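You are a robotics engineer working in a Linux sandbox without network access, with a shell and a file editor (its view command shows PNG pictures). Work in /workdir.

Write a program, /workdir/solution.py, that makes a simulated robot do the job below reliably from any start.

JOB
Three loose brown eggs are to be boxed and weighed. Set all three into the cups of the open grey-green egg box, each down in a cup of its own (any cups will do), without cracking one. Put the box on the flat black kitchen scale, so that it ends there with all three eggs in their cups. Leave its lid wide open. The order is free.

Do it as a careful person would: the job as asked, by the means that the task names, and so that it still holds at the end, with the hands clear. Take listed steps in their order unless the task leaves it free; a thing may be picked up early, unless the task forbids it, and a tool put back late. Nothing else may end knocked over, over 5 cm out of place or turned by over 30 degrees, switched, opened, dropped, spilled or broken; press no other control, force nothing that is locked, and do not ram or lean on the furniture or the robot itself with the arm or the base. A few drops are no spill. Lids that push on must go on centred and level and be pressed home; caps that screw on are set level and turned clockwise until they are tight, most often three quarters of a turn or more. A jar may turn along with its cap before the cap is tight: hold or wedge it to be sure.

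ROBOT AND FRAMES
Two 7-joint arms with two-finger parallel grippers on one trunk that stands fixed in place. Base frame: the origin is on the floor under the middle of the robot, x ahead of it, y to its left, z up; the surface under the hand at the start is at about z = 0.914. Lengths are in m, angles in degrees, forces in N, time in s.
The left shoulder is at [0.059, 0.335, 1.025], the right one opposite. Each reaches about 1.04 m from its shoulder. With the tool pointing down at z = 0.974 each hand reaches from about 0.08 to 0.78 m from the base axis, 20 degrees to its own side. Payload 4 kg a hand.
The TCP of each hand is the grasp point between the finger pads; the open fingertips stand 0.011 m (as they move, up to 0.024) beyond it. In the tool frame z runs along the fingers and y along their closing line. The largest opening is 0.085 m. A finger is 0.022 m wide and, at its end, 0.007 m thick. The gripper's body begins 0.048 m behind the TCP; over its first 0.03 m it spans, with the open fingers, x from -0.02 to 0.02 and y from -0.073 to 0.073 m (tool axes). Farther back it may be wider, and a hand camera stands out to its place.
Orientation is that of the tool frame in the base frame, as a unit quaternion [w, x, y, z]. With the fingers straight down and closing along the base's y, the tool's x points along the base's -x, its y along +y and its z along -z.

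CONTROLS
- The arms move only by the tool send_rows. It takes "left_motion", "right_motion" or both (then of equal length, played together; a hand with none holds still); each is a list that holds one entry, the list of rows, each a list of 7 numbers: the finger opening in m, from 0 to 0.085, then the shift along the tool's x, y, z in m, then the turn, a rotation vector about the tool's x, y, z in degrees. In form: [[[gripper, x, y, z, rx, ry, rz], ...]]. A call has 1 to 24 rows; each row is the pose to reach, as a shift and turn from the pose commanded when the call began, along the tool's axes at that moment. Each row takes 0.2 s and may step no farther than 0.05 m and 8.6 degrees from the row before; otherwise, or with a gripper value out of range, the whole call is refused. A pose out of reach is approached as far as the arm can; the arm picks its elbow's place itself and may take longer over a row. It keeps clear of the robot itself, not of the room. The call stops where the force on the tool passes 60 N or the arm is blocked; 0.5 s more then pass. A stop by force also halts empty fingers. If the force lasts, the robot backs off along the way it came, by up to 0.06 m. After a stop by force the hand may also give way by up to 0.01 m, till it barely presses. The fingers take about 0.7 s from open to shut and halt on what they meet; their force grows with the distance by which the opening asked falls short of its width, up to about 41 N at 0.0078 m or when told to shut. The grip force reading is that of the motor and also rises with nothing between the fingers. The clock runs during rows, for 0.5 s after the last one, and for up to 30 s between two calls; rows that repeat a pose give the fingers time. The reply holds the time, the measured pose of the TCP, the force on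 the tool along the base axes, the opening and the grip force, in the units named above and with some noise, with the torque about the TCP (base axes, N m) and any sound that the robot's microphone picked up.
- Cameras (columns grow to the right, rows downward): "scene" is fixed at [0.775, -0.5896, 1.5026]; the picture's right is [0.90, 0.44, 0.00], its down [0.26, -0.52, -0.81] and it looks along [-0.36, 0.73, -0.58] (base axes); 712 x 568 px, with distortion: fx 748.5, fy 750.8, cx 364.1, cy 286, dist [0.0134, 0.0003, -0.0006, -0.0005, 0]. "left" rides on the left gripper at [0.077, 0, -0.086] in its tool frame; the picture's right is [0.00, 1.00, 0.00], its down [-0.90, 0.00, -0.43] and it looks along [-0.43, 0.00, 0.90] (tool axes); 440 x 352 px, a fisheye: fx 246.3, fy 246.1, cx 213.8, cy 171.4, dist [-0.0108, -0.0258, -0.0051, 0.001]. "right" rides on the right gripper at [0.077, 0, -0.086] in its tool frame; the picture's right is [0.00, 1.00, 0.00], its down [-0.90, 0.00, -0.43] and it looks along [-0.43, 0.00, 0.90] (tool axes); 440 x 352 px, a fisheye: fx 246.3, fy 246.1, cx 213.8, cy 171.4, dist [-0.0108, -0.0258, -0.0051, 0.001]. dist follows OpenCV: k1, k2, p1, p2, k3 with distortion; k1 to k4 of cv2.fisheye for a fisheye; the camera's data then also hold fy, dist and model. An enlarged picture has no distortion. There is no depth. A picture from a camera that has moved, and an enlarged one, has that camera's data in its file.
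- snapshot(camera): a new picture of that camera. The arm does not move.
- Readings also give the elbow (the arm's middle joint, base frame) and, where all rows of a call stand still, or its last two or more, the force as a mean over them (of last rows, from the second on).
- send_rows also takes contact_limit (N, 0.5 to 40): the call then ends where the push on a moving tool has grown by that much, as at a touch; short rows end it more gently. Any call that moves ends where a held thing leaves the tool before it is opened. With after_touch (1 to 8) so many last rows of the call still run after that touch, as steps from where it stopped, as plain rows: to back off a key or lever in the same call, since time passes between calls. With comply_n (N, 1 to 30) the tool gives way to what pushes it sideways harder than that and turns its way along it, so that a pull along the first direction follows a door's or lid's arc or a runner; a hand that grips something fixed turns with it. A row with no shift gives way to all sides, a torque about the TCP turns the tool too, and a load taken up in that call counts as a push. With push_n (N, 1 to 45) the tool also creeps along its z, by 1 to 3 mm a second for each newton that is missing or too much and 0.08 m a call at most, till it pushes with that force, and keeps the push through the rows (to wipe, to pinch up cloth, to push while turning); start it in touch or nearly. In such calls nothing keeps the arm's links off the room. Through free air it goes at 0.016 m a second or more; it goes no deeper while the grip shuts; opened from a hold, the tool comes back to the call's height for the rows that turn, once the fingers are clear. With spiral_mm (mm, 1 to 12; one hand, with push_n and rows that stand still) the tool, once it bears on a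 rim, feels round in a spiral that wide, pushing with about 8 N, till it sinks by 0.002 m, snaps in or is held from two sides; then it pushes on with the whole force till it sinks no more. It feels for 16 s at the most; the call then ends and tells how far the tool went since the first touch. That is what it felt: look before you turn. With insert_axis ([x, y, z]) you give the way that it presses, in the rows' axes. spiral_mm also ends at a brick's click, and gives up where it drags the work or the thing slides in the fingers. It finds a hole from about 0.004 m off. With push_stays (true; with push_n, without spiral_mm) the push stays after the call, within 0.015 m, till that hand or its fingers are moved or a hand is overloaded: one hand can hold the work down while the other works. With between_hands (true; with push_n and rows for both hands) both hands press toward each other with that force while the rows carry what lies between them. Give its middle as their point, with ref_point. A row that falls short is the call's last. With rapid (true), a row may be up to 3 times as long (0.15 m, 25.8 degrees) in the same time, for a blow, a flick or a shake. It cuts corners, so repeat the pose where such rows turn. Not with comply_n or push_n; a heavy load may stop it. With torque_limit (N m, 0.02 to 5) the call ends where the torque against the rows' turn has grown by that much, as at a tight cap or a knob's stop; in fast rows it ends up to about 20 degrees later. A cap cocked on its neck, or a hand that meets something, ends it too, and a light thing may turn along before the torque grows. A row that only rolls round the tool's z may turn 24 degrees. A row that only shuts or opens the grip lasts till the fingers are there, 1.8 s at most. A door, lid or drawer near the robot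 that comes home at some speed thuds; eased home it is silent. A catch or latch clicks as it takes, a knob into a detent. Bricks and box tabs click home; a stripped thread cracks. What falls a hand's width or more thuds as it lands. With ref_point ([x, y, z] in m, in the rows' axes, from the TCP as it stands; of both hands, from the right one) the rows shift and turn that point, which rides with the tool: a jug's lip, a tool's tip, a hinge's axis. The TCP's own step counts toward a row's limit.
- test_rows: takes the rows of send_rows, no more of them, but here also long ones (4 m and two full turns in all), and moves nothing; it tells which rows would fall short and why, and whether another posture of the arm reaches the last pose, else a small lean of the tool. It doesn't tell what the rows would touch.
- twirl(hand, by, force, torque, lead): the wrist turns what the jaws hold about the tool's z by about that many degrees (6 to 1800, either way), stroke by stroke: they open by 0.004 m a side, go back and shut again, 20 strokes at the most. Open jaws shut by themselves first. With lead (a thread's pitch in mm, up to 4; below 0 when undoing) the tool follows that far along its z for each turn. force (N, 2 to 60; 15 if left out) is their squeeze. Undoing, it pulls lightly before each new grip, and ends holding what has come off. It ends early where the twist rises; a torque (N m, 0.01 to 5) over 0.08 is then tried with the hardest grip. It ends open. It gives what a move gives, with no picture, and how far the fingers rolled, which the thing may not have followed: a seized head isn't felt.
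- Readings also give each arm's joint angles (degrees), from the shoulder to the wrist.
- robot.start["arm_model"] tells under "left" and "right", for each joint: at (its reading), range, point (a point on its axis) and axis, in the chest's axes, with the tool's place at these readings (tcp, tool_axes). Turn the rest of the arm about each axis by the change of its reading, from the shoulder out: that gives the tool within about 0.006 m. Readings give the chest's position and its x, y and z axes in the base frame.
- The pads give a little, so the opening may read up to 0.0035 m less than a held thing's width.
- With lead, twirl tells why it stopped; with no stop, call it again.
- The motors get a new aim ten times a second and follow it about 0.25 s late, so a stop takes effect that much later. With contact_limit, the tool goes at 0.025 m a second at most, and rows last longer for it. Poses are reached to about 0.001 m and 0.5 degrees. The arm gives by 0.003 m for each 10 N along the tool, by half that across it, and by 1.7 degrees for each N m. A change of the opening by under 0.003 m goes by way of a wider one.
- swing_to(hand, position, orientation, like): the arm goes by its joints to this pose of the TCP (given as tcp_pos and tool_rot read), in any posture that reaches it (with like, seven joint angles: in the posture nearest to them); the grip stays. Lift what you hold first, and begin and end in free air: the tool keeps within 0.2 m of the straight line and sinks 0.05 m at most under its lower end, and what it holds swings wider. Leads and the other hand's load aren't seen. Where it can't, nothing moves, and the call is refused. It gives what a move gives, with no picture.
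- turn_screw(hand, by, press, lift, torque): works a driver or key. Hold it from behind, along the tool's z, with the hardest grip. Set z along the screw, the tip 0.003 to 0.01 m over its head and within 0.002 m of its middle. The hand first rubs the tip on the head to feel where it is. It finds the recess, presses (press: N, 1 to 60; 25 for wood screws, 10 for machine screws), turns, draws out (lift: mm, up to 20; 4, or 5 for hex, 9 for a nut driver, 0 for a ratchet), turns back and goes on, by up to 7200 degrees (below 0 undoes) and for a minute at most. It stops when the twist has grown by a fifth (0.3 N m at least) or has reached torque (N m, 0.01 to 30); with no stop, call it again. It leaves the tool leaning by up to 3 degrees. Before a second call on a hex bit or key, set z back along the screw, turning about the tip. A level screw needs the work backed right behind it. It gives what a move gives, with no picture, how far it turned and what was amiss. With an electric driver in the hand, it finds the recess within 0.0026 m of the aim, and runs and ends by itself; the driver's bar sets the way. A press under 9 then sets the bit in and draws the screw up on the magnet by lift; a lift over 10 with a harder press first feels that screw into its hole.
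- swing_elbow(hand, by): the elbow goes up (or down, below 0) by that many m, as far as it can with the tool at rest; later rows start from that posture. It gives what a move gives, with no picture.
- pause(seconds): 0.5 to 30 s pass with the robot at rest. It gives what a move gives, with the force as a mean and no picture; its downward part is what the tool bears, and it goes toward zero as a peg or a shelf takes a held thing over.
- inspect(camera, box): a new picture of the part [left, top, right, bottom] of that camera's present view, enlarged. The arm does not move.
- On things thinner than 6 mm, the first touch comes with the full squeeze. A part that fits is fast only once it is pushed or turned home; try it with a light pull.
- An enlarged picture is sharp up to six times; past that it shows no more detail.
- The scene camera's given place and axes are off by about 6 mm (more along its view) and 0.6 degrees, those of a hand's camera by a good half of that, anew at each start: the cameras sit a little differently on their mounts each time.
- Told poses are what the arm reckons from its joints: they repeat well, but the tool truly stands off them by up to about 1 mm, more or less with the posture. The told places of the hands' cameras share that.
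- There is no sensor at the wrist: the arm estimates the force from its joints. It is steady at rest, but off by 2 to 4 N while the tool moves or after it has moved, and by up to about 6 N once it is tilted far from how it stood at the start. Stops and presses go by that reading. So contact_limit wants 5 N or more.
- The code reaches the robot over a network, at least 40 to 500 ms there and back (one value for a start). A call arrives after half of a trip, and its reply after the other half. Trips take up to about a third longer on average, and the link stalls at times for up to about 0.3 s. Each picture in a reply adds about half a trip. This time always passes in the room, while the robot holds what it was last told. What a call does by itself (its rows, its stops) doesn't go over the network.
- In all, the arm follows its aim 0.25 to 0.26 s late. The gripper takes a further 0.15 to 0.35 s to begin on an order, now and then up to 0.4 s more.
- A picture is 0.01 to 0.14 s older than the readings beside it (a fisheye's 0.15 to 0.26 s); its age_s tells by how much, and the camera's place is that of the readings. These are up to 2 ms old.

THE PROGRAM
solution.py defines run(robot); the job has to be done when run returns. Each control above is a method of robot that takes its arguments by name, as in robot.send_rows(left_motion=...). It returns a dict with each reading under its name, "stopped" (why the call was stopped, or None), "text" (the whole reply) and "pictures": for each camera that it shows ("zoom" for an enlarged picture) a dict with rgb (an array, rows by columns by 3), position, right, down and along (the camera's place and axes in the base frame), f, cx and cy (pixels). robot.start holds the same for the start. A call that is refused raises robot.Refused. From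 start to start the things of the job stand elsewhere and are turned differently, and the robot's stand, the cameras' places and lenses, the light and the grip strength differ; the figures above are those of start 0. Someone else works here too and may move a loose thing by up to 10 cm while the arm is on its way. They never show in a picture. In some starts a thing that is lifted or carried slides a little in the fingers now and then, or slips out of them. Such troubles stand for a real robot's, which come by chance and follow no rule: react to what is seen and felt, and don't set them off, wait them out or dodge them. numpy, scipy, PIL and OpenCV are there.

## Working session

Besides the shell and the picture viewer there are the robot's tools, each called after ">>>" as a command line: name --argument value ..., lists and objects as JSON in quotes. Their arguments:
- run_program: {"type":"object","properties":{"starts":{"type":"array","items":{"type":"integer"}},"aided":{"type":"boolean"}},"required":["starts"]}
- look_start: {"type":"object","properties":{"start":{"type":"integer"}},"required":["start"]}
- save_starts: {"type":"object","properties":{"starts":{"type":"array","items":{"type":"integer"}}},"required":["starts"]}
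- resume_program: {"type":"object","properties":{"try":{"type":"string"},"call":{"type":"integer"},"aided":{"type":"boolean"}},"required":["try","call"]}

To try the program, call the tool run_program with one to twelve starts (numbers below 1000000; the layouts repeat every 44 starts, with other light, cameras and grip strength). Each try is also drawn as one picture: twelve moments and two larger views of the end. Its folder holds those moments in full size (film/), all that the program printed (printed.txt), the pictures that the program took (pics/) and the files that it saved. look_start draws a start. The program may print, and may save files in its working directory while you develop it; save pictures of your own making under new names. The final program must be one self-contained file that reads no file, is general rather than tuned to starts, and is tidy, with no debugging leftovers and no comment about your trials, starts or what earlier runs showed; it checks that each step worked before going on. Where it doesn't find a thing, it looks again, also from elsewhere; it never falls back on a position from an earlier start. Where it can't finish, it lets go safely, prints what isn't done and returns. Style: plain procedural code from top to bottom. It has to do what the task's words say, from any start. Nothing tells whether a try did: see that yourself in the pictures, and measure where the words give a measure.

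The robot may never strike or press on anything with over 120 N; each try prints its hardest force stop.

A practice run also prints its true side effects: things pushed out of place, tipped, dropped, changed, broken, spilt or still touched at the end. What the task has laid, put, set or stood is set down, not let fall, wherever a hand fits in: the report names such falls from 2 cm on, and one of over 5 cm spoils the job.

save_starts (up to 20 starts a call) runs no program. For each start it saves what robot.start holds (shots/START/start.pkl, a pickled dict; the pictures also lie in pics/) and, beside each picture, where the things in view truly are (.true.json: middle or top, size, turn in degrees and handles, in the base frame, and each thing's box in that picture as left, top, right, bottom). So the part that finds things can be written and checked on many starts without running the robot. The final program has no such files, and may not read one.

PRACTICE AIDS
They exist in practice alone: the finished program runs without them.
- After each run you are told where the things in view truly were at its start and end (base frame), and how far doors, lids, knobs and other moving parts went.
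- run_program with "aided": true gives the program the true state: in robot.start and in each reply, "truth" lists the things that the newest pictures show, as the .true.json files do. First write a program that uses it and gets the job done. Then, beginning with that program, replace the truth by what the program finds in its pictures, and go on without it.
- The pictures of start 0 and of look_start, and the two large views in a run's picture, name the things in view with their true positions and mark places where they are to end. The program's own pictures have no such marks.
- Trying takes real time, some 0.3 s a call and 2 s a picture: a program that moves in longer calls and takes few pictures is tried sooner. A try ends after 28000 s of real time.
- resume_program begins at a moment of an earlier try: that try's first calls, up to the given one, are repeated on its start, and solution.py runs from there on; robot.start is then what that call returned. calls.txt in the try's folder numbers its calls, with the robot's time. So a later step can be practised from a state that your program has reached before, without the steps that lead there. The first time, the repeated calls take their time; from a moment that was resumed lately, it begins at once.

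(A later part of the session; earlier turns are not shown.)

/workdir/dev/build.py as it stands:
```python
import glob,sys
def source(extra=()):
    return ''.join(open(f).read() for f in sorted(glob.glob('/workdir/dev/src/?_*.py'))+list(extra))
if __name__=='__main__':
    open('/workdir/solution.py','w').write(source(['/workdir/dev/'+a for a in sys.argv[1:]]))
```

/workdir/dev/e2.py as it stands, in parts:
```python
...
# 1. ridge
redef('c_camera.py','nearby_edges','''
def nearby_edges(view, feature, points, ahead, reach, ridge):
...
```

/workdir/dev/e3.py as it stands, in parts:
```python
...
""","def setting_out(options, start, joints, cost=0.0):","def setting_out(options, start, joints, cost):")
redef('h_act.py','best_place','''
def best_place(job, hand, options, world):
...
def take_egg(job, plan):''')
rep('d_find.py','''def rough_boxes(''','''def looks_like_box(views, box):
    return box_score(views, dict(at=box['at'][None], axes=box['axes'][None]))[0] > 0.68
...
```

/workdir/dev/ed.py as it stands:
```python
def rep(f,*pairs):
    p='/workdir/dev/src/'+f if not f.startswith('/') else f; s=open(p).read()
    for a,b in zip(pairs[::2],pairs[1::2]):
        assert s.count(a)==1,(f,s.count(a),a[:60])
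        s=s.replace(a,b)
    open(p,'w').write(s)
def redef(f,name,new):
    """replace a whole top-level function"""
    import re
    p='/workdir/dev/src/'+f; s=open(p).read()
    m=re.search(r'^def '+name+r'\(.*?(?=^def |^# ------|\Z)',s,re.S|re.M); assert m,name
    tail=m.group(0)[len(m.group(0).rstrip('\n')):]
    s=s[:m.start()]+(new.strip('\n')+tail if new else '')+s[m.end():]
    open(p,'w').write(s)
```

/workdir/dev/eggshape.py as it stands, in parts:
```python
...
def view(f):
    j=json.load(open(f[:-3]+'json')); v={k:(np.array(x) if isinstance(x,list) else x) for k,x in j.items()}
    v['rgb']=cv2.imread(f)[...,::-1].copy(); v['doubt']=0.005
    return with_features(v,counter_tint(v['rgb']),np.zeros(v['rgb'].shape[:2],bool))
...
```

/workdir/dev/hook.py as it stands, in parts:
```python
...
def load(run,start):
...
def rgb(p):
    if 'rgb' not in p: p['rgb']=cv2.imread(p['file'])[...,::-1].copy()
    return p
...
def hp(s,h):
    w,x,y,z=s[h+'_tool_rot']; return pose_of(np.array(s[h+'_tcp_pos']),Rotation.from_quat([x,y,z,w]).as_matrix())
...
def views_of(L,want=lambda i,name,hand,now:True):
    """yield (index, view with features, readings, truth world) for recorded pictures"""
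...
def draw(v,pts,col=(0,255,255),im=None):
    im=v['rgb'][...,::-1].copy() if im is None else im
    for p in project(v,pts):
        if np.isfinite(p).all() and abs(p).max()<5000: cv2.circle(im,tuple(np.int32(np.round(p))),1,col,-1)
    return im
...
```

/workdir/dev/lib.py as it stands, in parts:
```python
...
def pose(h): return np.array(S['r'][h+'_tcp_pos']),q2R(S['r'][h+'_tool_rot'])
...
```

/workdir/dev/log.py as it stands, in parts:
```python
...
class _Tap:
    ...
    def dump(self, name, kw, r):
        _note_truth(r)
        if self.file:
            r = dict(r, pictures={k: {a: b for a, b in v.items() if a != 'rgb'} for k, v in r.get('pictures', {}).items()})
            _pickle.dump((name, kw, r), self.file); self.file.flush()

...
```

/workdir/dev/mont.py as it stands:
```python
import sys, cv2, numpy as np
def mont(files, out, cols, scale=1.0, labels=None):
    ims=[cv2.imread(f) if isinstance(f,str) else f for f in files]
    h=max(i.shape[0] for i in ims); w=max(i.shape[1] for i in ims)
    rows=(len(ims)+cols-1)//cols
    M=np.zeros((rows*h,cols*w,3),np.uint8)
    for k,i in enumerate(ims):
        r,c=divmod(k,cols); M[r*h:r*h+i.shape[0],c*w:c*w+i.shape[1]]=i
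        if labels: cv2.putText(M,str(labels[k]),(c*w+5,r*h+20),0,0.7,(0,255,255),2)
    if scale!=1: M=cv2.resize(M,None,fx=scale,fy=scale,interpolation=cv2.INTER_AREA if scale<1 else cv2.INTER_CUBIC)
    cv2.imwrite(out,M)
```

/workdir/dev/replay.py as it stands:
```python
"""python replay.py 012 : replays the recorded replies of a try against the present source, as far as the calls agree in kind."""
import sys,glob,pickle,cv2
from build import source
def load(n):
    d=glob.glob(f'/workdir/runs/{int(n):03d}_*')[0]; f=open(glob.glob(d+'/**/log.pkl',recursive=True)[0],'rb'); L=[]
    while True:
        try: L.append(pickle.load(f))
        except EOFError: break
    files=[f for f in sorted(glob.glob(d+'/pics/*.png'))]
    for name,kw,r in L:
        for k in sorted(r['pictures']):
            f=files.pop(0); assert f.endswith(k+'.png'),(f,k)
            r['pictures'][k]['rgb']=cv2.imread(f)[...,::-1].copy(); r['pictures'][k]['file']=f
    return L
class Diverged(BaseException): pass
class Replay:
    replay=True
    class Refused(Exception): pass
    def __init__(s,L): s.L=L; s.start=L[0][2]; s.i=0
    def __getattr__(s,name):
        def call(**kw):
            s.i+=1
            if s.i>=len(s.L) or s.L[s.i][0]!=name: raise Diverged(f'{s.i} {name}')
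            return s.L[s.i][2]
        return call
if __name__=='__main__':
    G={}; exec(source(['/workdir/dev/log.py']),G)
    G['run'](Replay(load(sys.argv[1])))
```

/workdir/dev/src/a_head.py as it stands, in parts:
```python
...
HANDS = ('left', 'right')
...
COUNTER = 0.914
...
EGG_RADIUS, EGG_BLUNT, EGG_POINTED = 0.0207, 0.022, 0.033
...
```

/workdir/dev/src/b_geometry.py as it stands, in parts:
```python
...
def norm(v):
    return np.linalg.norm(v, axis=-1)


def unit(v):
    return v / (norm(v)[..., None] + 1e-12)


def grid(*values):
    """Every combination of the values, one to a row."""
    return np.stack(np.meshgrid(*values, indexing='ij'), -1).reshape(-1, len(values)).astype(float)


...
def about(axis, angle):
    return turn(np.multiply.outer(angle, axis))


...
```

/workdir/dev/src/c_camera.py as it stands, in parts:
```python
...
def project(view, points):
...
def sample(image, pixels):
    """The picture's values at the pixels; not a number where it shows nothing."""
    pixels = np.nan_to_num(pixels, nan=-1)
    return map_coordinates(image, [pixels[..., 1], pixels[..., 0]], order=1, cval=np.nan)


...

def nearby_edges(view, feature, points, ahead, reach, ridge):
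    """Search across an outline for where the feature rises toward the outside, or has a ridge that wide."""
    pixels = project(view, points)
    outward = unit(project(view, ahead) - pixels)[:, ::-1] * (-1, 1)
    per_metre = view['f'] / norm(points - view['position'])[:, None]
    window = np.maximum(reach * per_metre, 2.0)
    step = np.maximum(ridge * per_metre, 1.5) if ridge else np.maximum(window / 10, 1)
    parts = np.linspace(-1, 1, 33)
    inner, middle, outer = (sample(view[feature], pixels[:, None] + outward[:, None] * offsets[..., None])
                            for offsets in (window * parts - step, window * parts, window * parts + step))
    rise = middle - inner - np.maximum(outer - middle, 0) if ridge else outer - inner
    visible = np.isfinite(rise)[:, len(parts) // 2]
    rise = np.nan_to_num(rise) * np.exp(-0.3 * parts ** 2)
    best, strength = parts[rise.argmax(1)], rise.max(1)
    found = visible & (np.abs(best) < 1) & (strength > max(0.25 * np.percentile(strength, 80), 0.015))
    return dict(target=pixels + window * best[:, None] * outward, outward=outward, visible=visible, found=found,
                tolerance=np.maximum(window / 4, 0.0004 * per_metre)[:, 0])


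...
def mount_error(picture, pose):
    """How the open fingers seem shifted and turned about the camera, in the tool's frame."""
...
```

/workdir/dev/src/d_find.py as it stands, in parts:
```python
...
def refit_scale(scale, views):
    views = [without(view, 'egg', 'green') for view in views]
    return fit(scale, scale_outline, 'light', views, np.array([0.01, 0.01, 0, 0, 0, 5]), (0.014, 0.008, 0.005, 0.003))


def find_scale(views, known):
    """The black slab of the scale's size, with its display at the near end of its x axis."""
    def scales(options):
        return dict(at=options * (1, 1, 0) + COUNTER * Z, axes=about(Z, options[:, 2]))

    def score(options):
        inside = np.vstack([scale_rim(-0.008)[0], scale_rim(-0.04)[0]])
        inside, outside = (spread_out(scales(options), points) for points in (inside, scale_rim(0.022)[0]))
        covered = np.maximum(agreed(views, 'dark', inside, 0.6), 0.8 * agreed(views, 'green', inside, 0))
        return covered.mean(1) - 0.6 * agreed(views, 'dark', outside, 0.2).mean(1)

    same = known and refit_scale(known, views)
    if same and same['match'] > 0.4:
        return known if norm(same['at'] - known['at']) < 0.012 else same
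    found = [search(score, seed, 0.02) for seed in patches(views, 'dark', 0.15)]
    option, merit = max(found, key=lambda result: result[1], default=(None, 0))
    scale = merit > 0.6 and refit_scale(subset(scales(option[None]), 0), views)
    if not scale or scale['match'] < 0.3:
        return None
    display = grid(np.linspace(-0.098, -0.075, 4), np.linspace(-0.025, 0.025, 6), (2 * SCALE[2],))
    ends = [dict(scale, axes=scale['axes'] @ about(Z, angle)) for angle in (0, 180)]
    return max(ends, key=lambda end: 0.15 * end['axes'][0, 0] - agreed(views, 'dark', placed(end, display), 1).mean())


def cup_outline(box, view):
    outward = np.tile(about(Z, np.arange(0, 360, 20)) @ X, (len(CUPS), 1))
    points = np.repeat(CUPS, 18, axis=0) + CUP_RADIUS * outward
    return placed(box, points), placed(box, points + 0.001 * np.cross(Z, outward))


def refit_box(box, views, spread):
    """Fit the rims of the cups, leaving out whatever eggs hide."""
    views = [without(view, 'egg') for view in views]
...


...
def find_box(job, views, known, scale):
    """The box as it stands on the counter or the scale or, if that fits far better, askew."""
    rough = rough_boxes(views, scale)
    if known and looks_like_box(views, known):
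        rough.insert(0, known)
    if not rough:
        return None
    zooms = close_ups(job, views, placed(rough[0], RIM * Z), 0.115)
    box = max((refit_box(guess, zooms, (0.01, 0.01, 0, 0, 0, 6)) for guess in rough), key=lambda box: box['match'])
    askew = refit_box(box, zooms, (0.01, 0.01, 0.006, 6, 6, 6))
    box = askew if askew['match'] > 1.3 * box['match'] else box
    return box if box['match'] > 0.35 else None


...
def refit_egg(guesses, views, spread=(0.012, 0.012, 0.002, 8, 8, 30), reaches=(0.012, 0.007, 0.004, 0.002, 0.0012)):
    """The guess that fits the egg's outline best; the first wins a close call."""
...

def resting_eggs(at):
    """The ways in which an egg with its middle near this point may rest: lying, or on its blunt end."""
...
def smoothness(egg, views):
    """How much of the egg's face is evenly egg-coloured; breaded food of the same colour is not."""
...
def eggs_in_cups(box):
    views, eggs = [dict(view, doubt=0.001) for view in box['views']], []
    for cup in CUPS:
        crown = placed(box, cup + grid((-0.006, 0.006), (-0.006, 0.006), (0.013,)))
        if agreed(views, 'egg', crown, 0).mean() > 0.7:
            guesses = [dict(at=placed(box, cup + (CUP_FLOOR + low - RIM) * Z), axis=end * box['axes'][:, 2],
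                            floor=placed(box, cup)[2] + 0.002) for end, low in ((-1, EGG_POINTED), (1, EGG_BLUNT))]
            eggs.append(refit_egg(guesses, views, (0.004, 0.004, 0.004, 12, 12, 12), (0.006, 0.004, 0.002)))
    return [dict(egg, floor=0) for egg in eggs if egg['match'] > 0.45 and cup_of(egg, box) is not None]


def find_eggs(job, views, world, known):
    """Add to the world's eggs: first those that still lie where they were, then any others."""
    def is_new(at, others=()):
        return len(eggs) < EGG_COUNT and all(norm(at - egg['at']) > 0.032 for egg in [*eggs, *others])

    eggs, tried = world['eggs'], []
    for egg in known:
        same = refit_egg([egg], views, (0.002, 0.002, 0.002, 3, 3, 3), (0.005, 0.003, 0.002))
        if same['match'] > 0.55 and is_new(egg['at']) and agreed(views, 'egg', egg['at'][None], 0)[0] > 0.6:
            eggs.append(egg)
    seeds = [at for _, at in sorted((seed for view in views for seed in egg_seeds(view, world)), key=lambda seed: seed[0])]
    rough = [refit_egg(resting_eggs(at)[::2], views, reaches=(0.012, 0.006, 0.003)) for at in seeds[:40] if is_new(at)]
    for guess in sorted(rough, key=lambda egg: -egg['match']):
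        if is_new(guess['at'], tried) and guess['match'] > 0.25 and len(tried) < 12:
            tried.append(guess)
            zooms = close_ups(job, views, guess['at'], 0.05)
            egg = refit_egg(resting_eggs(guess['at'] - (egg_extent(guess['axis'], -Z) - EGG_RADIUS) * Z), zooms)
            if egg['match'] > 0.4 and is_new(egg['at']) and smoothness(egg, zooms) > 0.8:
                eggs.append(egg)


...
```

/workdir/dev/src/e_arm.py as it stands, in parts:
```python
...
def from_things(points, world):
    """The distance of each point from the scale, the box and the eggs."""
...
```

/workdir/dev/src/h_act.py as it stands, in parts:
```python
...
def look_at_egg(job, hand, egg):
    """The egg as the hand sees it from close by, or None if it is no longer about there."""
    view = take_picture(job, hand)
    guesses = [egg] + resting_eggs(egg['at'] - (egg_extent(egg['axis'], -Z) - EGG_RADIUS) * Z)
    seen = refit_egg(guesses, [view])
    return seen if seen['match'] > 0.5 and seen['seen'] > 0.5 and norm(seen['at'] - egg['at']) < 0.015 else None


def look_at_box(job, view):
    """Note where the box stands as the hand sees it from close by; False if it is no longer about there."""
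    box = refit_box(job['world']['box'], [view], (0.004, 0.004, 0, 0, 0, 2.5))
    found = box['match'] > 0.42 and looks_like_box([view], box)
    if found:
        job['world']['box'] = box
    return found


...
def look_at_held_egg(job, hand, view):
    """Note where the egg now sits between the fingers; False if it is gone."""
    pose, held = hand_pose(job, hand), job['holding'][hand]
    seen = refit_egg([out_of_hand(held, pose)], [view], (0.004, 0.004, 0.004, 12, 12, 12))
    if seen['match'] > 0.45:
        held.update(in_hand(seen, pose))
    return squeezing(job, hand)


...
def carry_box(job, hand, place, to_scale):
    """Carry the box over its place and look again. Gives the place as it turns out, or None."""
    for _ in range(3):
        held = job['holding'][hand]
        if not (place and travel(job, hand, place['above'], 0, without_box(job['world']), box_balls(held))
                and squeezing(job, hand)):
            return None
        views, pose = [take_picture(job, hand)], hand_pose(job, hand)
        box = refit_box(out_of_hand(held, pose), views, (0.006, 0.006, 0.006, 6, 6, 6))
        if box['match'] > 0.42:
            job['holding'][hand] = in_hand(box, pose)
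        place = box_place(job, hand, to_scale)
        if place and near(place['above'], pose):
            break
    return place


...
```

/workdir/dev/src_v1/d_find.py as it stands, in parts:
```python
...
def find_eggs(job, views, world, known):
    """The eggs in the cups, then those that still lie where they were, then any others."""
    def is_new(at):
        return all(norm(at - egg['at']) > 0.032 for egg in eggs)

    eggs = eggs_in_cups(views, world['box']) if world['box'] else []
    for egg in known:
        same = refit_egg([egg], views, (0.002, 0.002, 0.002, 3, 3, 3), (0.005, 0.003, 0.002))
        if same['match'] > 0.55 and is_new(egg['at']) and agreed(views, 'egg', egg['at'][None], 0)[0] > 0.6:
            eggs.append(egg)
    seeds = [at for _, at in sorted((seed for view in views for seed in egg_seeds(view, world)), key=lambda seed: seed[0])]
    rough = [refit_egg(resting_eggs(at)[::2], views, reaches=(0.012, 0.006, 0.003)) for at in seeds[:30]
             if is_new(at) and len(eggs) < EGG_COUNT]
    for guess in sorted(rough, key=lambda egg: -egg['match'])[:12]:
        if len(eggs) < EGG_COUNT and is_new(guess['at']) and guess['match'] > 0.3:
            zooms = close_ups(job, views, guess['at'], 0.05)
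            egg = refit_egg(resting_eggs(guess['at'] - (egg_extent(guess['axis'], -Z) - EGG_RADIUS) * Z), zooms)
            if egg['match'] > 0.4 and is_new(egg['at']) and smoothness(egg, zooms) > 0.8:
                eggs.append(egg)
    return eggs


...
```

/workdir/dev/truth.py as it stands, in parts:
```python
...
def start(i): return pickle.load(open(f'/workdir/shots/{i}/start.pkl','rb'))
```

View /workdir/dev/a.png

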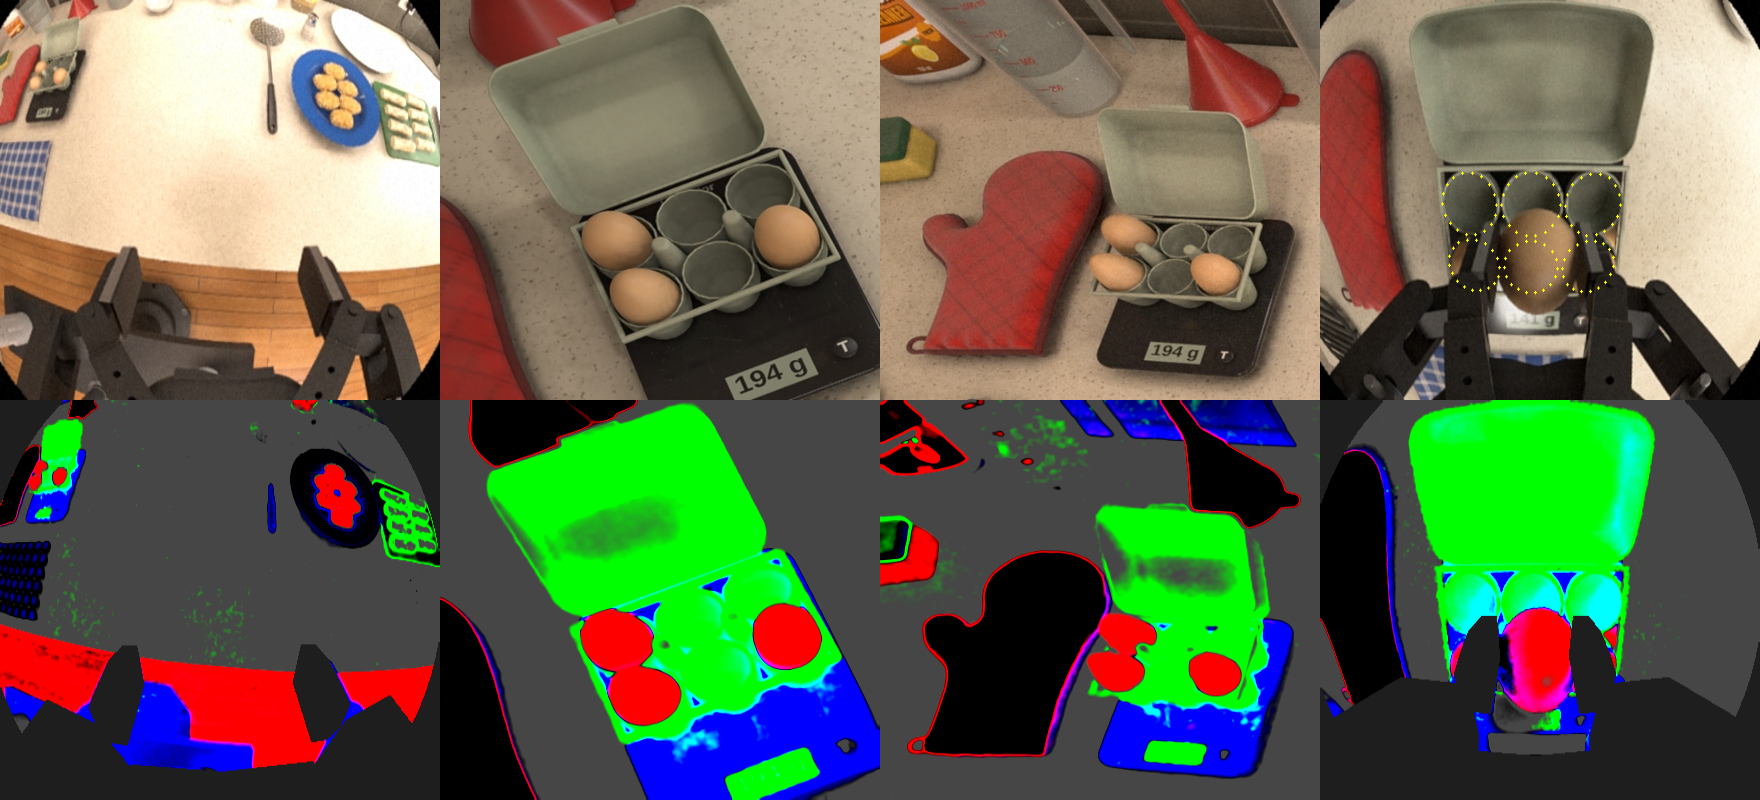

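```bash
cd /workdir/dev; grep -h "^     box" /workdir/runs/015_start56/log.txt; cat > v56.py <<'E'
import hook
from hook import *
L=load(15,56); ims=[]
V=[(v,w) for i,v,now,w in views_of(L,lambda i,n,h,now:i in (225,226))]
b=V[0][1]['box']; Z2=[v for v,w in V]
for vs in ([Z2[0]],[Z2[1]],Z2):
    f=refit_box(b,vs,(0.01,0.01,0,0,0,6)); print(f['match'],f['seen'],1000*(f['at']-b['at']),[1000*(a['position']-c['position']) for a,c in zip(f['views'],vs)])
for v in Z2: ims.append(cv2.resize(draw(v,cup_outline(b,v)[0]),(800,800)))
cv2.imwrite('a.png',np.hstack(ims))
s=L[0][2]
for h in HANDS:
    m=mount_error(rgb(s['pictures'][h]),hp(s,h)); print(h,1000*m['shift'],Rotation.from_matrix(m['turn']).as_rotvec(degrees=True),m['match'])
E
OMP_NUM_THREADS=1 python v56.py
```

```text
     box [0.718, -0.207, 0.914] y-96 t16 m0.67 err[-2, -1, -2] y-0 t0
     box [0.457, -0.084, 0.914] y-120 t16 m0.76 err[0, -1, -2] y0 t-0
     box [0.768, 0.175, 0.935] y-89 t16 m0.55 err[-3, -4, 2] y0 t-0
     box [0.769, 0.177, 0.935] y-88 t-0 m0.47 err[-2, -2, 3] y-0 t-0
     box [0.769, 0.177, 0.935] y-88 t-0 m0.46 err[-2, -2, 3] y-0 t-0
     box [0.77, 0.177, 0.935] y-89 t-0 m0.48 err[-1, -2, 3] y-1 t-0
     box [0.77, 0.176, 0.935] y-89 t-0 m0.49 err[-1, -3, 3] y-1 t-0
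     box [0.771, 0.176, 0.935] y-89 t-0 m0.51 err[0, -3, 3] y-1 t-0
     box [0.771, 0.176, 0.935] y-89 t-0 m0.48 err[0, -3, 3] y-1 t-0
0.7307236493660973 0.46296296296296297 [ 0.167 -1.713  0.   ] [array([-0.038,  0.175, -1.574])]
0.1790214171980463 0.39814814814814814 [ 0.456 -1.435  0.   ] [array([0.045, 0.235, 0.734])]
0.5024105064351047 0.4305555555555556 [ 0.38 -1.73  0.  ] [array([ 0.139,  0.148, -1.521]), array([-0.428,  0.041, -0.724])]
left [0.493 1.16  0.468] [0.109 0.08  0.075] 0.7756130867462834
right [-5.91   2.827  1.388] [ 0.041 -0.067 -0.091] 0.9394720052353396
```

View /workdir/dev/a.png

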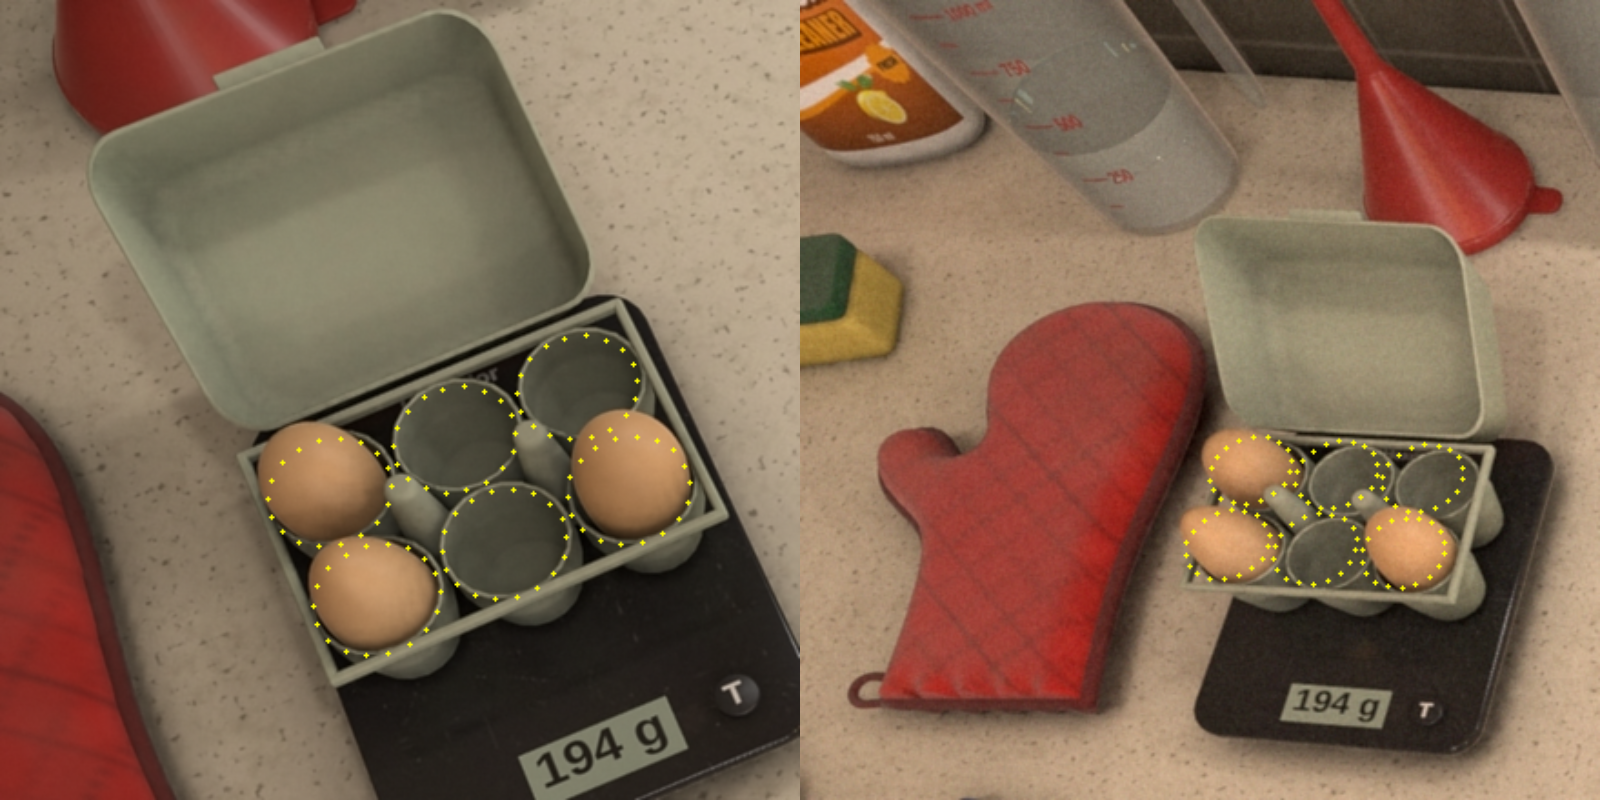

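```bash
cd /workdir/dev; cat > vote.py <<'E'
import hook,pickle,os
from hook import *
def make(k,cap):
  def ne(view, feature, points, ahead, reach, ridge):
    pixels = project(view, points)
    outward = unit(project(view, ahead) - pixels)[:, ::-1] * (-1, 1)
    per_metre = view['f'] / norm(points - view['position'])[:, None]
    window = np.maximum(reach * per_metre, 2.0)
    step = np.maximum(ridge * per_metre, 1.5) if ridge else np.maximum(window / 10, 1)
    parts = np.linspace(-1, 1, 33)
    inner, middle, outer = (sample(view[feature], pixels[:, None] + outward[:, None] * offsets[..., None])
                            for offsets in (window * parts - step, window * parts, window * parts + step))
    rise = middle - inner - np.maximum(outer - middle, 0) if ridge else outer - inner
    visible = np.isfinite(rise)[:, len(parts) // 2]
    rise = np.nan_to_num(rise) * np.exp(-0.3 * parts ** 2)
    if k:
        shifts = grid(parts[::2], parts[::2]); shifts=shifts[norm(shifts)<0.95]
        across = np.nan_to_num(outward) @ shifts.T
        votes = np.take_along_axis(np.maximum(rise,0)**cap, np.rint(16 * across + 16).astype(int), 1).sum(0)
        rise *= np.exp(-k * (parts - across[:, votes.argmax(), None]) ** 2)
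    best, strength = parts[rise.argmax(1)], rise.max(1)
    found = visible & (np.abs(best) < 1) & (strength > max(0.25 * np.percentile(strength, 80), 0.015))
    return dict(target=pixels + window * best[:, None] * outward, outward=outward, visible=visible, found=found,
                tolerance=np.maximum(window / 4, 0.0004 * per_metre)[:, 0])
  return ne
if not os.path.exists('sets.pkl'):
    sets=dict(hover=[],grip=[],zoom=[])
    for run,st in [(15,s) for s in range(56,68)]+[(14,27),(14,45),(14,40)]:
        L=load(run,st); prev=None
        for i,v,now,w in views_of(L,lambda i,n,h,now:now[h+'_tcp_pos'][2]<1.2 or (n=='inspect' and i>9)):
            h=v['hand']; g=now[h+'_finger_gap']
            v={k:x for k,x in v.items() if k not in('rgb','dark','bare')}; v['tag']=(st,i)
            if not w['box']: continue
            px=project(v,w['box']['at'])
            if 'model' not in v:
                if abs(px-220).max()<120 and L[i-1][0]=='inspect' and L[i-2][0]=='snapshot' and prev: sets['zoom'].append(([prev,v],w))
                prev=v
            elif 0.035<g<0.05 and now[h+'_tcp_pos'][2]>1: sets['hover'].append(([v],w))
            elif g<0.03 or norm((hp(now,h)[:3]-w['box']['at'])[:2])<0.07: sets['grip'].append(([v],w))
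    pickle.dump(sets,open('sets.pkl','wb'))
sets=pickle.load(open('sets.pkl','rb'))
print({k:len(s) for k,s in sets.items()})
if __name__=='__main__':
  for k_,cap in ((0,1),(1,1),(3,1),(3,.5),(8,.5)):
    hook.nearby_edges=make(k_,cap); out=[]
    for k,S in sets.items():
        rng=np.random.default_rng(0); M=[];E=[];W=[]
        for vs,w in S:
            b=w['box']; sp=(0.01,0.01,0,0,0,6) if k=='zoom' else (0.004,0.004,0,0,0,2.5)
            d=np.append(rng.normal(0,0.003,2),0); f=refit_box(dict(b,at=b['at']+d),vs,sp); M.append(f['match']); E.append(norm(f['at']-b['at'])*1000)
            a=rng.uniform(0,360); f=refit_box(dict(at=b['at']+about(Z,a)@X*rng.uniform(0.03,0.08),axes=about(Z,rng.uniform(-35,35))@b['axes']),vs,sp); W.append(f['match'])
        out.append(f"{k} m{np.sort(M)[:3].round(2)}/{np.median(M):.2f} e{np.median(E):.1f}/{np.max(E):.1f} wrong{np.median(W):.2f}/{np.max(W):.2f}")
    print(k_,cap,' | '.join(out),flush=True)
E
time OMP_NUM_THREADS=1 python vote.py; ls -la sets.pkl
```

```text
{'hover': 49, 'grip': 39, 'zoom': 76}
0 1 hover m[0.34 0.46 0.48]/0.72 e1.3/6.3 wrong0.18/0.33 | grip m[0.58 0.64 0.67]/0.73 e1.1/3.0 wrong0.17/0.53 | zoom m[0.19 0.39 0.41]/0.57 e2.8/5.8 wrong0.12/0.46
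1 1 hover m[0.55 0.57 0.62]/0.78 e1.2/4.2 wrong0.18/0.34 | grip m[0.69 0.71 0.72]/0.80 e1.1/3.0 wrong0.19/0.56 | zoom m[0.29 0.43 0.45]/0.68 e2.9/6.6 wrong0.14/0.53
3 1 hover m[0.58 0.64 0.65]/0.83 e1.2/4.3 wrong0.22/0.41 | grip m[0.77 0.78 0.79]/0.86 e1.1/3.0 wrong0.22/0.60 | zoom m[0.32 0.49 0.51]/0.78 e2.8/8.3 wrong0.17/0.34
3 0.5 hover m[0.58 0.64 0.65]/0.83 e1.2/4.3 wrong0.24/0.42 | grip m[0.77 0.78 0.78]/0.86 e1.1/3.1 wrong0.23/0.61 | zoom m[0.53 0.53 0.53]/0.78 e2.8/6.0 wrong0.18/0.33
8 0.5 hover m[0.6  0.66 0.67]/0.86 e1.2/4.5 wrong0.23/0.52 | grip m[0.8  0.81 0.82]/0.89 e1.1/3.1 wrong0.26/0.63 | zoom m[0.55 0.57 0.58]/0.84 e2.7/5.8 wrong0.19/0.38
-rw-r--r-- 1 agent agent 689204892 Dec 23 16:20 sets.pkl
real	0m51.147s
user	0m47.221s
sys	0m2.208s
```

```bash
cd /workdir/dev; cat > vote2.py <<'E'
import hook,pickle,os,re
from hook import *
src=open('vote.py').read(); exec(src[src.index('def make'):src.index('if not os.path')])
variants={'old':make(0,1),'new':make(3,.5)}
res={k:dict(hover=[],zoom=[],false=[],scale=[],mount=[],held=[],cup=[]) for k in variants}
def cen(e): return e['at']+0.0055*e['axis']
for run,st in [(15,s) for s in range(56,68,1)]+[(14,27),(14,45),(14,40)]:
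    L=load(run,st); prev=None; nz=0
    s=L[0][2]
    for k,f in variants.items():
        hook.nearby_edges=f
        for h in HANDS:
            m=mount_error(rgb(s['pictures'][h]),hp(s,h)); res[k]['mount'].append([m['match'],*(1000*m['shift'])])
    hook.nearby_edges=variants['old']
    for i,v,now,w in list(views_of(L,lambda i,n,h,now:now[h+'_tcp_pos'][2]<1.2 or i<40)):
        h=v['hand']; g=now[h+'_finger_gap']; pose=hp(now,h)
        for k,f in variants.items():
            hook.nearby_edges=f; rng=np.random.default_rng(i)
            if 'model' in v and pose[2]<1.2 and w['eggs']:
                e=min(w['eggs'],key=lambda e:norm(e['centre']-pose[:3]))
                if g>0.08 and norm((e['centre']-pose[:3])[:2])<0.03:
                    at=e['centre']*(1,1,0)+(COUNTER+EGG_RADIUS)*Z+np.append(rng.normal(0,0.003,2),0)
                    r=refit_egg(resting_eggs(at),[v]); res[k]['hover'].append([r['match'],1000*norm(cen(r)-e['centre'])])
            elif 'model' in v and w['scale'] and h=='right' and prev is not None and 'model' in prev:
                r=refit_scale(dict(w['scale'],at=w['scale']['at']+np.append(rng.normal(0,0.004,2),0)),[prev,v]); res[k]['scale'].append([r['match'],1000*norm(r['at']-w['scale']['at'])])
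            elif 'model' not in v and i>9 and v['f']>900:
                c=v['position']+v['along']*(COUNTER+EGG_RADIUS-v['position'][2])/v['along'][2]
                if w['box'] and norm((c-w['box']['at'])[:2])<0.07: continue
                e=min(w['eggs'],key=lambda e:norm(e['centre']-c),default=None)
                r=refit_egg(resting_eggs(c),[v])
                if e and norm(e['centre']-c)<0.02: res[k]['zoom'].append([r['match'],1000*norm(cen(r)-e['centre'])])
                else: res[k]['false'].append([r['match'],smoothness(r,[v])])
        prev=v
for k,R in res.items():
    for n,A in R.items():
        if A and n!='mount': A=np.array(A); print(k,n,len(A),'match',np.percentile(A[:,0],[0,10,50,100]).round(2),'2nd',np.percentile(A[:,1],[50,90,100]).round(2))
a,b=(np.array(res[k]['mount']) for k in variants); print(a[:,0].round(2),b[:,0].round(2),np.abs(a-b)[:,1:].max(1).round(1),sep='\n')
E
time OMP_NUM_THREADS=1 python vote2.py
```

```text
old hover 56 match [0.54 0.9  0.95 0.98] 2nd [0.99 1.89 9.38]
old false 112 match [0.   0.   0.   0.08] 2nd [0. 0. 0.]
old scale 16 match [0.45 0.47 0.59 0.73] 2nd [ 6.86 10.8  12.48]
new hover 56 match [0.74 0.97 0.99 1.  ] 2nd [1.1  1.96 9.23]
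new false 112 match [0. 0. 0. 0.] 2nd [0. 0. 0.]
new scale 16 match [0.63 0.68 0.86 0.95] 2nd [ 4.48  7.54 10.27]
[0.78 0.94 0.74 0.93 0.86 0.94 0.84 0.94 0.88 0.88 0.85 0.92 0.7  0.9  0.82 0.91 0.88 0.92 0.74 0.92 0.78 0.93 0.78 0.87 0.79 0.94 0.77 0.83 0.69 0.92]
[0.81 0.96 0.78 0.95 0.89 0.98 0.89 0.97 0.9  0.93 0.87 0.95 0.72 0.94 0.85 0.96 0.92 0.96 0.8  0.95 0.83 0.98 0.82 0.95 0.81 0.97 0.8  0.87 0.74 0.95]
[0.1 0.  0.1 0.  0.1 0.  0.1 0.1 0.  0.  0.  0.  0.  0.  0.1 0.1 0.2 0.1 0.1 0.1 0.1 0.  0.2 0.1 0.1 0.  0.1 0.1 0.  0. ]
real	0m42.878s
user	0m41.564s
sys	0m0.284s
```

```bash
cd /workdir/dev; python - <<'E'
from ed import *
rep('/workdir/dev/vote2.py',"c=v['position']+v['along']*(COUNTER+EGG_RADIUS-v['position'][2])/v['along'][2]",
"ln=v['along']+(v['rgb'].shape[1]/2-v['cx'])/v['f']*v['right']+(v['rgb'].shape[0]/2-v['cy'])/v['f']*v['down']; c=v['position']+ln*(COUNTER+EGG_RADIUS-v['position'][2])/ln[2]",
"1000*norm(cen(r)-e['centre'])])\n                else","1000*norm(cen(r)-e['centre']),smoothness(r,[v])])\n                else",
"a,b=(np.array(res","for k in res: print(k,np.array(res[k]['false']).round(2).tolist(),np.sort(np.array(res[k]['zoom'])[:,2])[:8])\n#","for k in variants); print(a[:,0]","#")
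E
time OMP_NUM_THREADS=1 python vote2.py
```

```text
old hover 56 match [0.54 0.9  0.95 0.98] 2nd [0.99 1.89 9.38]
old zoom 88 match [0.28 0.82 0.93 0.98] 2nd [ 2.42  4.95 12.78]
old false 24 match [0.07 0.32 0.36 0.93] 2nd [0.34 0.84 1.  ]
old scale 16 match [0.45 0.47 0.59 0.73] 2nd [ 6.86 10.8  12.48]
new hover 56 match [0.74 0.97 0.99 1.  ] 2nd [1.1  1.96 9.23]
new zoom 88 match [0.37 0.9  0.98 1.  ] 2nd [2.5  5.19 9.97]
new false 24 match [0.1  0.5  0.61 0.99] 2nd [0.35 0.82 1.  ]
new scale 16 match [0.63 0.68 0.86 0.95] 2nd [ 4.48  7.54 10.27]
old [[0.35, 0.36], [0.42, 0.38], [0.36, 0.35], [0.37, 0.33], [0.41, 0.33], [0.42, 0.33], [0.35, 0.47], [0.43, 0.31], [0.34, 0.39], [0.43, 0.37], [0.07, 0.0], [0.89, 1.0], [0.93, 1.0], [0.34, 0.33], [0.44, 0.33], [0.35, 0.34], [0.33, 0.41], [0.34, 0.38], [0.4, 0.3], [0.28, 0.32], [0.35, 0.4], [0.35, 0.24], [0.32, 0.25], [0.86, 1.0]] [0.125 0.338 0.532 0.588 0.87  0.944 0.968 0.972]
new [[0.52, 0.35], [0.61, 0.32], [0.66, 0.4], [0.66, 0.34], [0.59, 0.29], [0.62, 0.39], [0.49, 0.42], [0.55, 0.35], [0.65, 0.36], [0.61, 0.32], [0.1, 0.0], [0.99, 1.0], [0.98, 1.0], [0.61, 0.37], [0.67, 0.37], [0.66, 0.35], [0.62, 0.41], [0.61, 0.32], [0.68, 0.37], [0.41, 0.33], [0.51, 0.31], [0.6, 0.27], [0.59, 0.33], [0.98, 1.0]] [0.125 0.338 0.528 0.56  0.87  0.944 0.968 0.972]
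real	0m51.960s
user	0m45.116s
sys	0m0.305s
```

```bash
cd /workdir/dev; cat > e4.py <<'E'
from ed import *
rep('c_camera.py',"""    rise = np.nan_to_num(rise) * np.exp(-0.3 * parts ** 2)
""","""    rise = np.nan_to_num(rise) * np.exp(-0.3 * parts ** 2)
    rise *= np.exp(-3 * (parts - common_shift(rise, np.nan_to_num(outward))[:, None]) ** 2)
""",'''def nearby_edges(''','''def common_shift(rise, outward):
    """How far each point goes outward, in windows, if the whole outline is slid to where it meets most edges."""
    shifts = grid(*[np.linspace(-1, 1, 17)] * 2)
    across = outward @ shifts[norm(shifts) < 0.95].T
    met = np.take_along_axis(rise, np.rint((across + 1) / 2 * (rise.shape[1] - 1)).astype(int), 1)
    return across[:, np.sqrt(np.maximum(met, 0)).sum(0).argmax()]


def nearby_edges(''')
rep('d_find.py',"same and same['match'] > 0.4","same and same['match'] > 0.5","scale['match'] < 0.3","scale['match'] < 0.4",
"box['match'] > 0.35","box['match'] > 0.4",
"egg['match'] > 0.45 and cup_of","egg['match'] > 0.5 and cup_of",
"same['match'] > 0.55","same['match'] > 0.65","guess['match'] > 0.25","guess['match'] > 0.3",
"""            if egg['match'] > 0.4 and is_new(egg['at']) and smoothness(egg, zooms) > 0.8:""",
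"""            if (egg['match'] > 0.5 and is_new(egg['at']) and from_things(egg['at'], world) > 0.006
                    and smoothness(egg, zooms) > 0.8):""")
rep('h_act.py',"seen['match'] > 0.5 and","seen['match'] > 0.6 and","seen['match'] > 0.45:","seen['match'] > 0.55:",
"found = box['match'] > 0.42","found = box['match'] > 0.48","if box['match'] > 0.42:","if box['match'] > 0.55:")
E
python e4.py; sed -n 1,60p /workdir/runs/015_start58/calls.txt | sed -n '62,70p'; grep -n "grip_egg" /workdir/runs/015_start58/log.txt; sed -n '64,68p' /workdir/runs/015_start58/calls.txt | cut -c1-200
cat > /workdir/solution.py <<'E'
def run(robot):
    print(robot.start['left_finger_gap'], robot.start['left_grasp_force'])
    r = robot.send_rows(left_motion=[[[0.0357, 0, 0, 0, 0, 0, 0]] * 5])
    print(r['left_finger_gap'], r['left_grasp_force'], r['text'][-200:])
    robot.send_rows(left_motion=[[[0.06, 0, 0, 0, 0, 0, 0]]])
    robot.send_rows(left_motion=[[[0.06, 0, 0, -0.04, 0, 0, 0]]])
E
```

```text
24:[67 94s] grip_egg (0s) True gap 40.3 F 12.6 w [-0.4, 0.0, 2.0]
40:[89 134s] grip_egg (0s) True gap 41.4 F 18.6 w [-1.0, -0.1, 1.0]
56:[111 174s] grip_egg (0s) True gap 40.7 F 13.1 w [0.7, 0.7, 0.8]
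71:[134 218s] grip_egg (0s) True gap 41.0 F 18.6 w [0.0, -0.2, 2.2]
64 89.4 s send_rows
65 91.9 s send_rows
66 93.2 s send_rows
67 94.5 s send_rows
68 95.8 s send_rows
```

>>> resume_program --try "015_start58" --call 89

```text
start 58: the program ran to its end; ended at 138 s after 3 calls; force stops 0; side effects: none; picture: runs/016_start58/film.png
truly, at the start (base frame, m): egg middle [0.729, -0.066, 0.941], turned -149.0 degrees; egg box middle [0.571, -0.165, 0.94], turned -75.0 degrees; egg middle [0.347, 0.056, 0.941], turned 88.0 degrees; egg middle [0.438, -0.046, 0.933], turned -39.0 degrees; kitchen scale pan top [0.723, 0.23, 0.932], turned -90.0 degrees; tea towel middle [0.449, 0.31, 0.917], its own corners [[0.354, 0.172, 0.915], [0.36, 0.171, 0.917], [0.36, 0.181, 0.918], [0.357, 0.182, 0.919]], 26% lying open; kitchen scale tare button middle [0.619, 0.175, 0.933], slid to -0.0 (shut 0.0, open 0.002); egg box lid middle [0.681, -0.135, 0.941], turned to 150.0 degrees (shut 0.0, open 150.0)
truly, at the end (base frame, m): egg middle [0.686, -0.071, 0.933], turned -53.0 degrees; egg box middle [0.722, 0.23, 0.949], turned -59.0 degrees; egg middle [0.369, 0.015, 0.935], turned 17.0 degrees; egg middle [0.726, 0.174, 0.962], turned 76.0 degrees; kitchen scale pan top [0.723, 0.23, 0.932], turned -90.0 degrees; tea towel middle [0.449, 0.31, 0.917], its own corners [[0.354, 0.172, 0.915], [0.36, 0.171, 0.917], [0.36, 0.181, 0.918], [0.357, 0.182, 0.919]], 26% lying open; kitchen scale tare button middle [0.619, 0.175, 0.933], slid to -0.0 (shut 0.0, open 0.002); kitchen scale middle [0.705, 0.23, 0.923], turned -90.0 degrees
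truly, parts that move: kitchen scale tare button slides from 0 (shut) to 2 (open) mm: -0 at the start, -0 to -0 on the way, -0 at the end; egg box lid turns from 0 (shut) to 150 (open) degrees: 150 at the start, 150 to 150 on the way, 150 at the end; left cupboard door turns from 0 (shut) to 108 (open) degrees: 0 at the start, 0 to 0 on the way, 0 at the end
0.0414 18.1
0.0414 25.8 ght_elbow: [-0.0279, -0.3492, 1.436]
left joints allow a turn about the tool's z of: [210.0, -160.0]
chest position: [0.0, -0.0, 1.0248]
chest axes: [[1.0, 0.0, 0.0], [0.0, 1.0, 0.0], [0.0, 0.0, 1.0]]
```

```bash
cd /workdir/runs; for p in "56 58 75" "58 81 98" "63 58 77" "65 103 120" "57 82 99"; do set -- $p; awk -v a=$2 -v b=$3 '{n=substr($1,2)+0} /^\[/ && n>=a && n<=b && !/survey|grip_egg|look_at_box/' 015_start$1/log.txt | cut -c1-230; echo; done
```

```text
[58 90s] next_plan (1s) egg left final=True cost 3.0 grip [0.59, -0.02, 0.95, 16.2, -11.73, 139.31] place [0.74, 0.23, 0.99, 18.62, -4.51, 166.37] cup 0
[61 98s] look_at_egg (0s) [0.593, -0.02, 0.935] ax[-0.0, -0.0, 1.0] m0.97 err[0, 0, 0] 1d
[64 105s] lower (0s) True off [0.8, -0.4, 0.3] gap 59.1 F 0.0 w [1.4, -0.8, 1.6]
[67 108s] take_egg (0s) egg left final=True cost 1.4 grip [0.59, -0.02, 0.95, 14.97, -13.26, 150.58] place [0.74, 0.22, 0.99, 19.1, -4.63, 166.37] cup 0
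[69 112s] look_at_held_egg (0s) True [0.739, 0.224, 1.041] ax[-0.0, -0.1, 1.0] m0.00 err[-1, 0, 0] 5d in hand [-4.2, 0.2, 13.7] gap 40.9 F 16.7 w [1.0, 0.9, -0.4]
[69 112s] carry_egg (0s) ([0.743, 0.228, 0.994, 20.018, -4.909, 166.222], np.int64(0)) box [0.77, 0.179, 0.935] y-89 t16 m0.67 err[-1, 0, 2] y0 t-0
[72 118s] lower (0s) True off [-0.3, 0.5, 0.1] gap 40.9 F 17.1 w [1.1, -0.2, 0.8]
[74 121s] set_egg_down (0s) True

[81 116s] next_plan (1s) egg left final=True cost 2.8 grip [0.34, 0.06, 0.95, 8.44, -5.36, 170.71] place [0.67, 0.26, 0.99, 7.52, 4.47, 210.71] cup 0
[84 124s] look_at_egg (0s) [0.346, 0.058, 0.935] ax[-0.0, -0.0, 1.0] m0.95 err[-1, 2, 0] 2d
[87 131s] lower (0s) True off [0.2, 0.2, -0.6] gap 59.3 F 0.0 w [-0.9, -0.2, 2.1]
[90 135s] take_egg (1s) egg left final=True cost 1.3 grip [0.35, 0.06, 0.95, 8.99, -4.38, 174.23] place [0.67, 0.26, 0.99, 6.89, 4.09, 210.71] cup 0
[92 139s] look_at_held_egg (0s) True [0.671, 0.26, 1.037] ax[0.0, -0.0, 1.0] m0.00 err[-2, 2, -1] 3d in hand [-1.7, -1.1, 14.5] gap 41.4 F 18.2 w [-2.9, -1.6, 0.2]
[92 139s] carry_egg (0s) ([0.674, 0.262, 0.993, 6.52, 1.868, 195.984], np.int64(0)) box [0.721, 0.233, 0.935] y-59 t-0 m0.68 err[-1, 3, 3] y-0 t-0
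[95 145s] lower (0s) True off [0.4, -0.2, -1.1] gap 41.4 F 18.3 w [0.2, -1.5, 1.1]
[97 148s] set_egg_down (0s) True

[58 102s] next_plan (0s) egg left final=True cost 7.3 grip [0.65, -0.25, 0.95, 18.91, -39.73, 295.45] place [0.71, 0.28, 0.99, 20.23, 32.97, 238.47] cup 3
[62 114s] look_at_egg (0s) [0.651, -0.259, 0.933] ax[-0.4, 0.9, -0.1] m0.96 err[0, -1, 0] 13d
[65 122s] lower (0s) True off [0.4, 0.6, 0.4] gap 60.1 F 0.1 w [2.5, -3.0, 0.0]
[68 126s] take_egg (0s) egg left final=True cost 5.7 grip [0.65, -0.25, 0.95, 18.38, -39.98, 294.69] place [0.71, 0.28, 0.99, 20.81, 33.91, 238.47] cup 3
[71 132s] look_at_held_egg (0s) True [0.718, 0.29, 1.041] ax[0.1, 0.2, 1.0] m0.00 err[0, 0, -1] 13d in hand [4.6, 0.1, 15.8] gap 40.3 F 8.1 w [3.0, -0.3, 1.0]
[71 132s] carry_egg (0s) ([0.713, 0.281, 0.99, 21.389, 34.649, 238.312], np.int64(3)) box [0.721, 0.235, 0.932] y-62 t-0 m0.76 err[-1, 0, 0] y-1 t-0
[74 138s] lower (0s) True off [-0.3, -0.5, -0.2] gap 40.3 F 8.3 w [2.8, -1.3, 0.5]
[76 142s] set_egg_down (0s) True

[103 161s] next_plan (0s) egg left final=True cost 2.7 grip [0.65, -0.1, 0.95, 16.68, -11.04, 143.4] place [0.73, 0.28, 0.99, 17.75, -4.57, 165.57] cup 0
[106 169s] look_at_egg (0s) [0.659, -0.1, 0.936] ax[-0.0, 0.0, 1.0] m0.96 err[0, 0, 0] 1d
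[109 175s] lower (0s) True off [-0.2, -0.0, -0.7] gap 59.8 F 0.1 w [1.1, 0.7, -1.1]
[112 178s] take_egg (0s) egg left final=True cost 1.3 grip [0.66, -0.1, 0.95, 15.98, -12.03, 143.67] place [0.73, 0.28, 0.99, 18.61, -4.79, 165.57] cup 0
[114 182s] look_at_held_egg (0s) True [0.735, 0.277, 1.035] ax[-0.0, -0.0, 1.0] m0.00 err[0, 1, -1] 2d in hand [-1.9, -0.8, 16.1] gap 41.1 F 8.0 w [1.9, -1.9, 0.1]
[114 182s] carry_egg (0s) ([0.733, 0.28, 0.991, 18.364, -4.662, 165.757], np.int64(0)) box [0.762, 0.23, 0.932] y-89 t-0 m0.75 err[0, 0, 0] y-0 t-0
[117 187s] lower (0s) True off [1.1, -0.7, 0.0] gap 41.1 F 8.1 w [-0.2, 0.2, 1.0]
[119 190s] set_egg_down (0s) True

[82 126s] next_plan (0s) egg left final=True cost 3.1 grip [0.39, -0.03, 0.95, 7.09, -7.05, -215.63] place [0.62, 0.21, 0.99, 9.15, -2.38, -194.55] cup 2
[85 133s] look_at_egg (0s) [0.388, -0.035, 0.935] ax[0.0, -0.0, 1.0] m0.96 err[0, 0, 0] 1d
[88 139s] lower (0s) True off [0.3, 0.2, -0.1] gap 59.2 F 0.0 w [-1.4, -0.7, 0.8]
[91 143s] take_egg (0s) egg left final=True cost 1.0 grip [0.39, -0.03, 0.95, 8.06, -5.93, -219.51] place [0.62, 0.21, 0.99, 10.72, -2.78, -194.55] cup 2
[93 146s] look_at_held_egg (0s) True [0.623, 0.211, 1.034] ax[-0.1, 0.0, 1.0] m0.00 err[0, -1, -1] 5d in hand [-1.2, 0.4, 17.7] gap 40.4 F 9.9 w [-0.4, -0.4, -1.1]
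[93 146s] carry_egg (0s) ([0.624, 0.214, 0.99, 6.838, -1.808, -194.806], np.int64(2)) box [0.678, 0.231, 0.932] y-135 t-0 m0.78 err[1, -1, 0] y0 t-0
[96 151s] lower (0s) True off [0.2, -0.7, 0.6] gap 40.4 F 10.6 w [-0.9, -0.5, 0.5]
[98 154s] set_egg_down (0s) True
```

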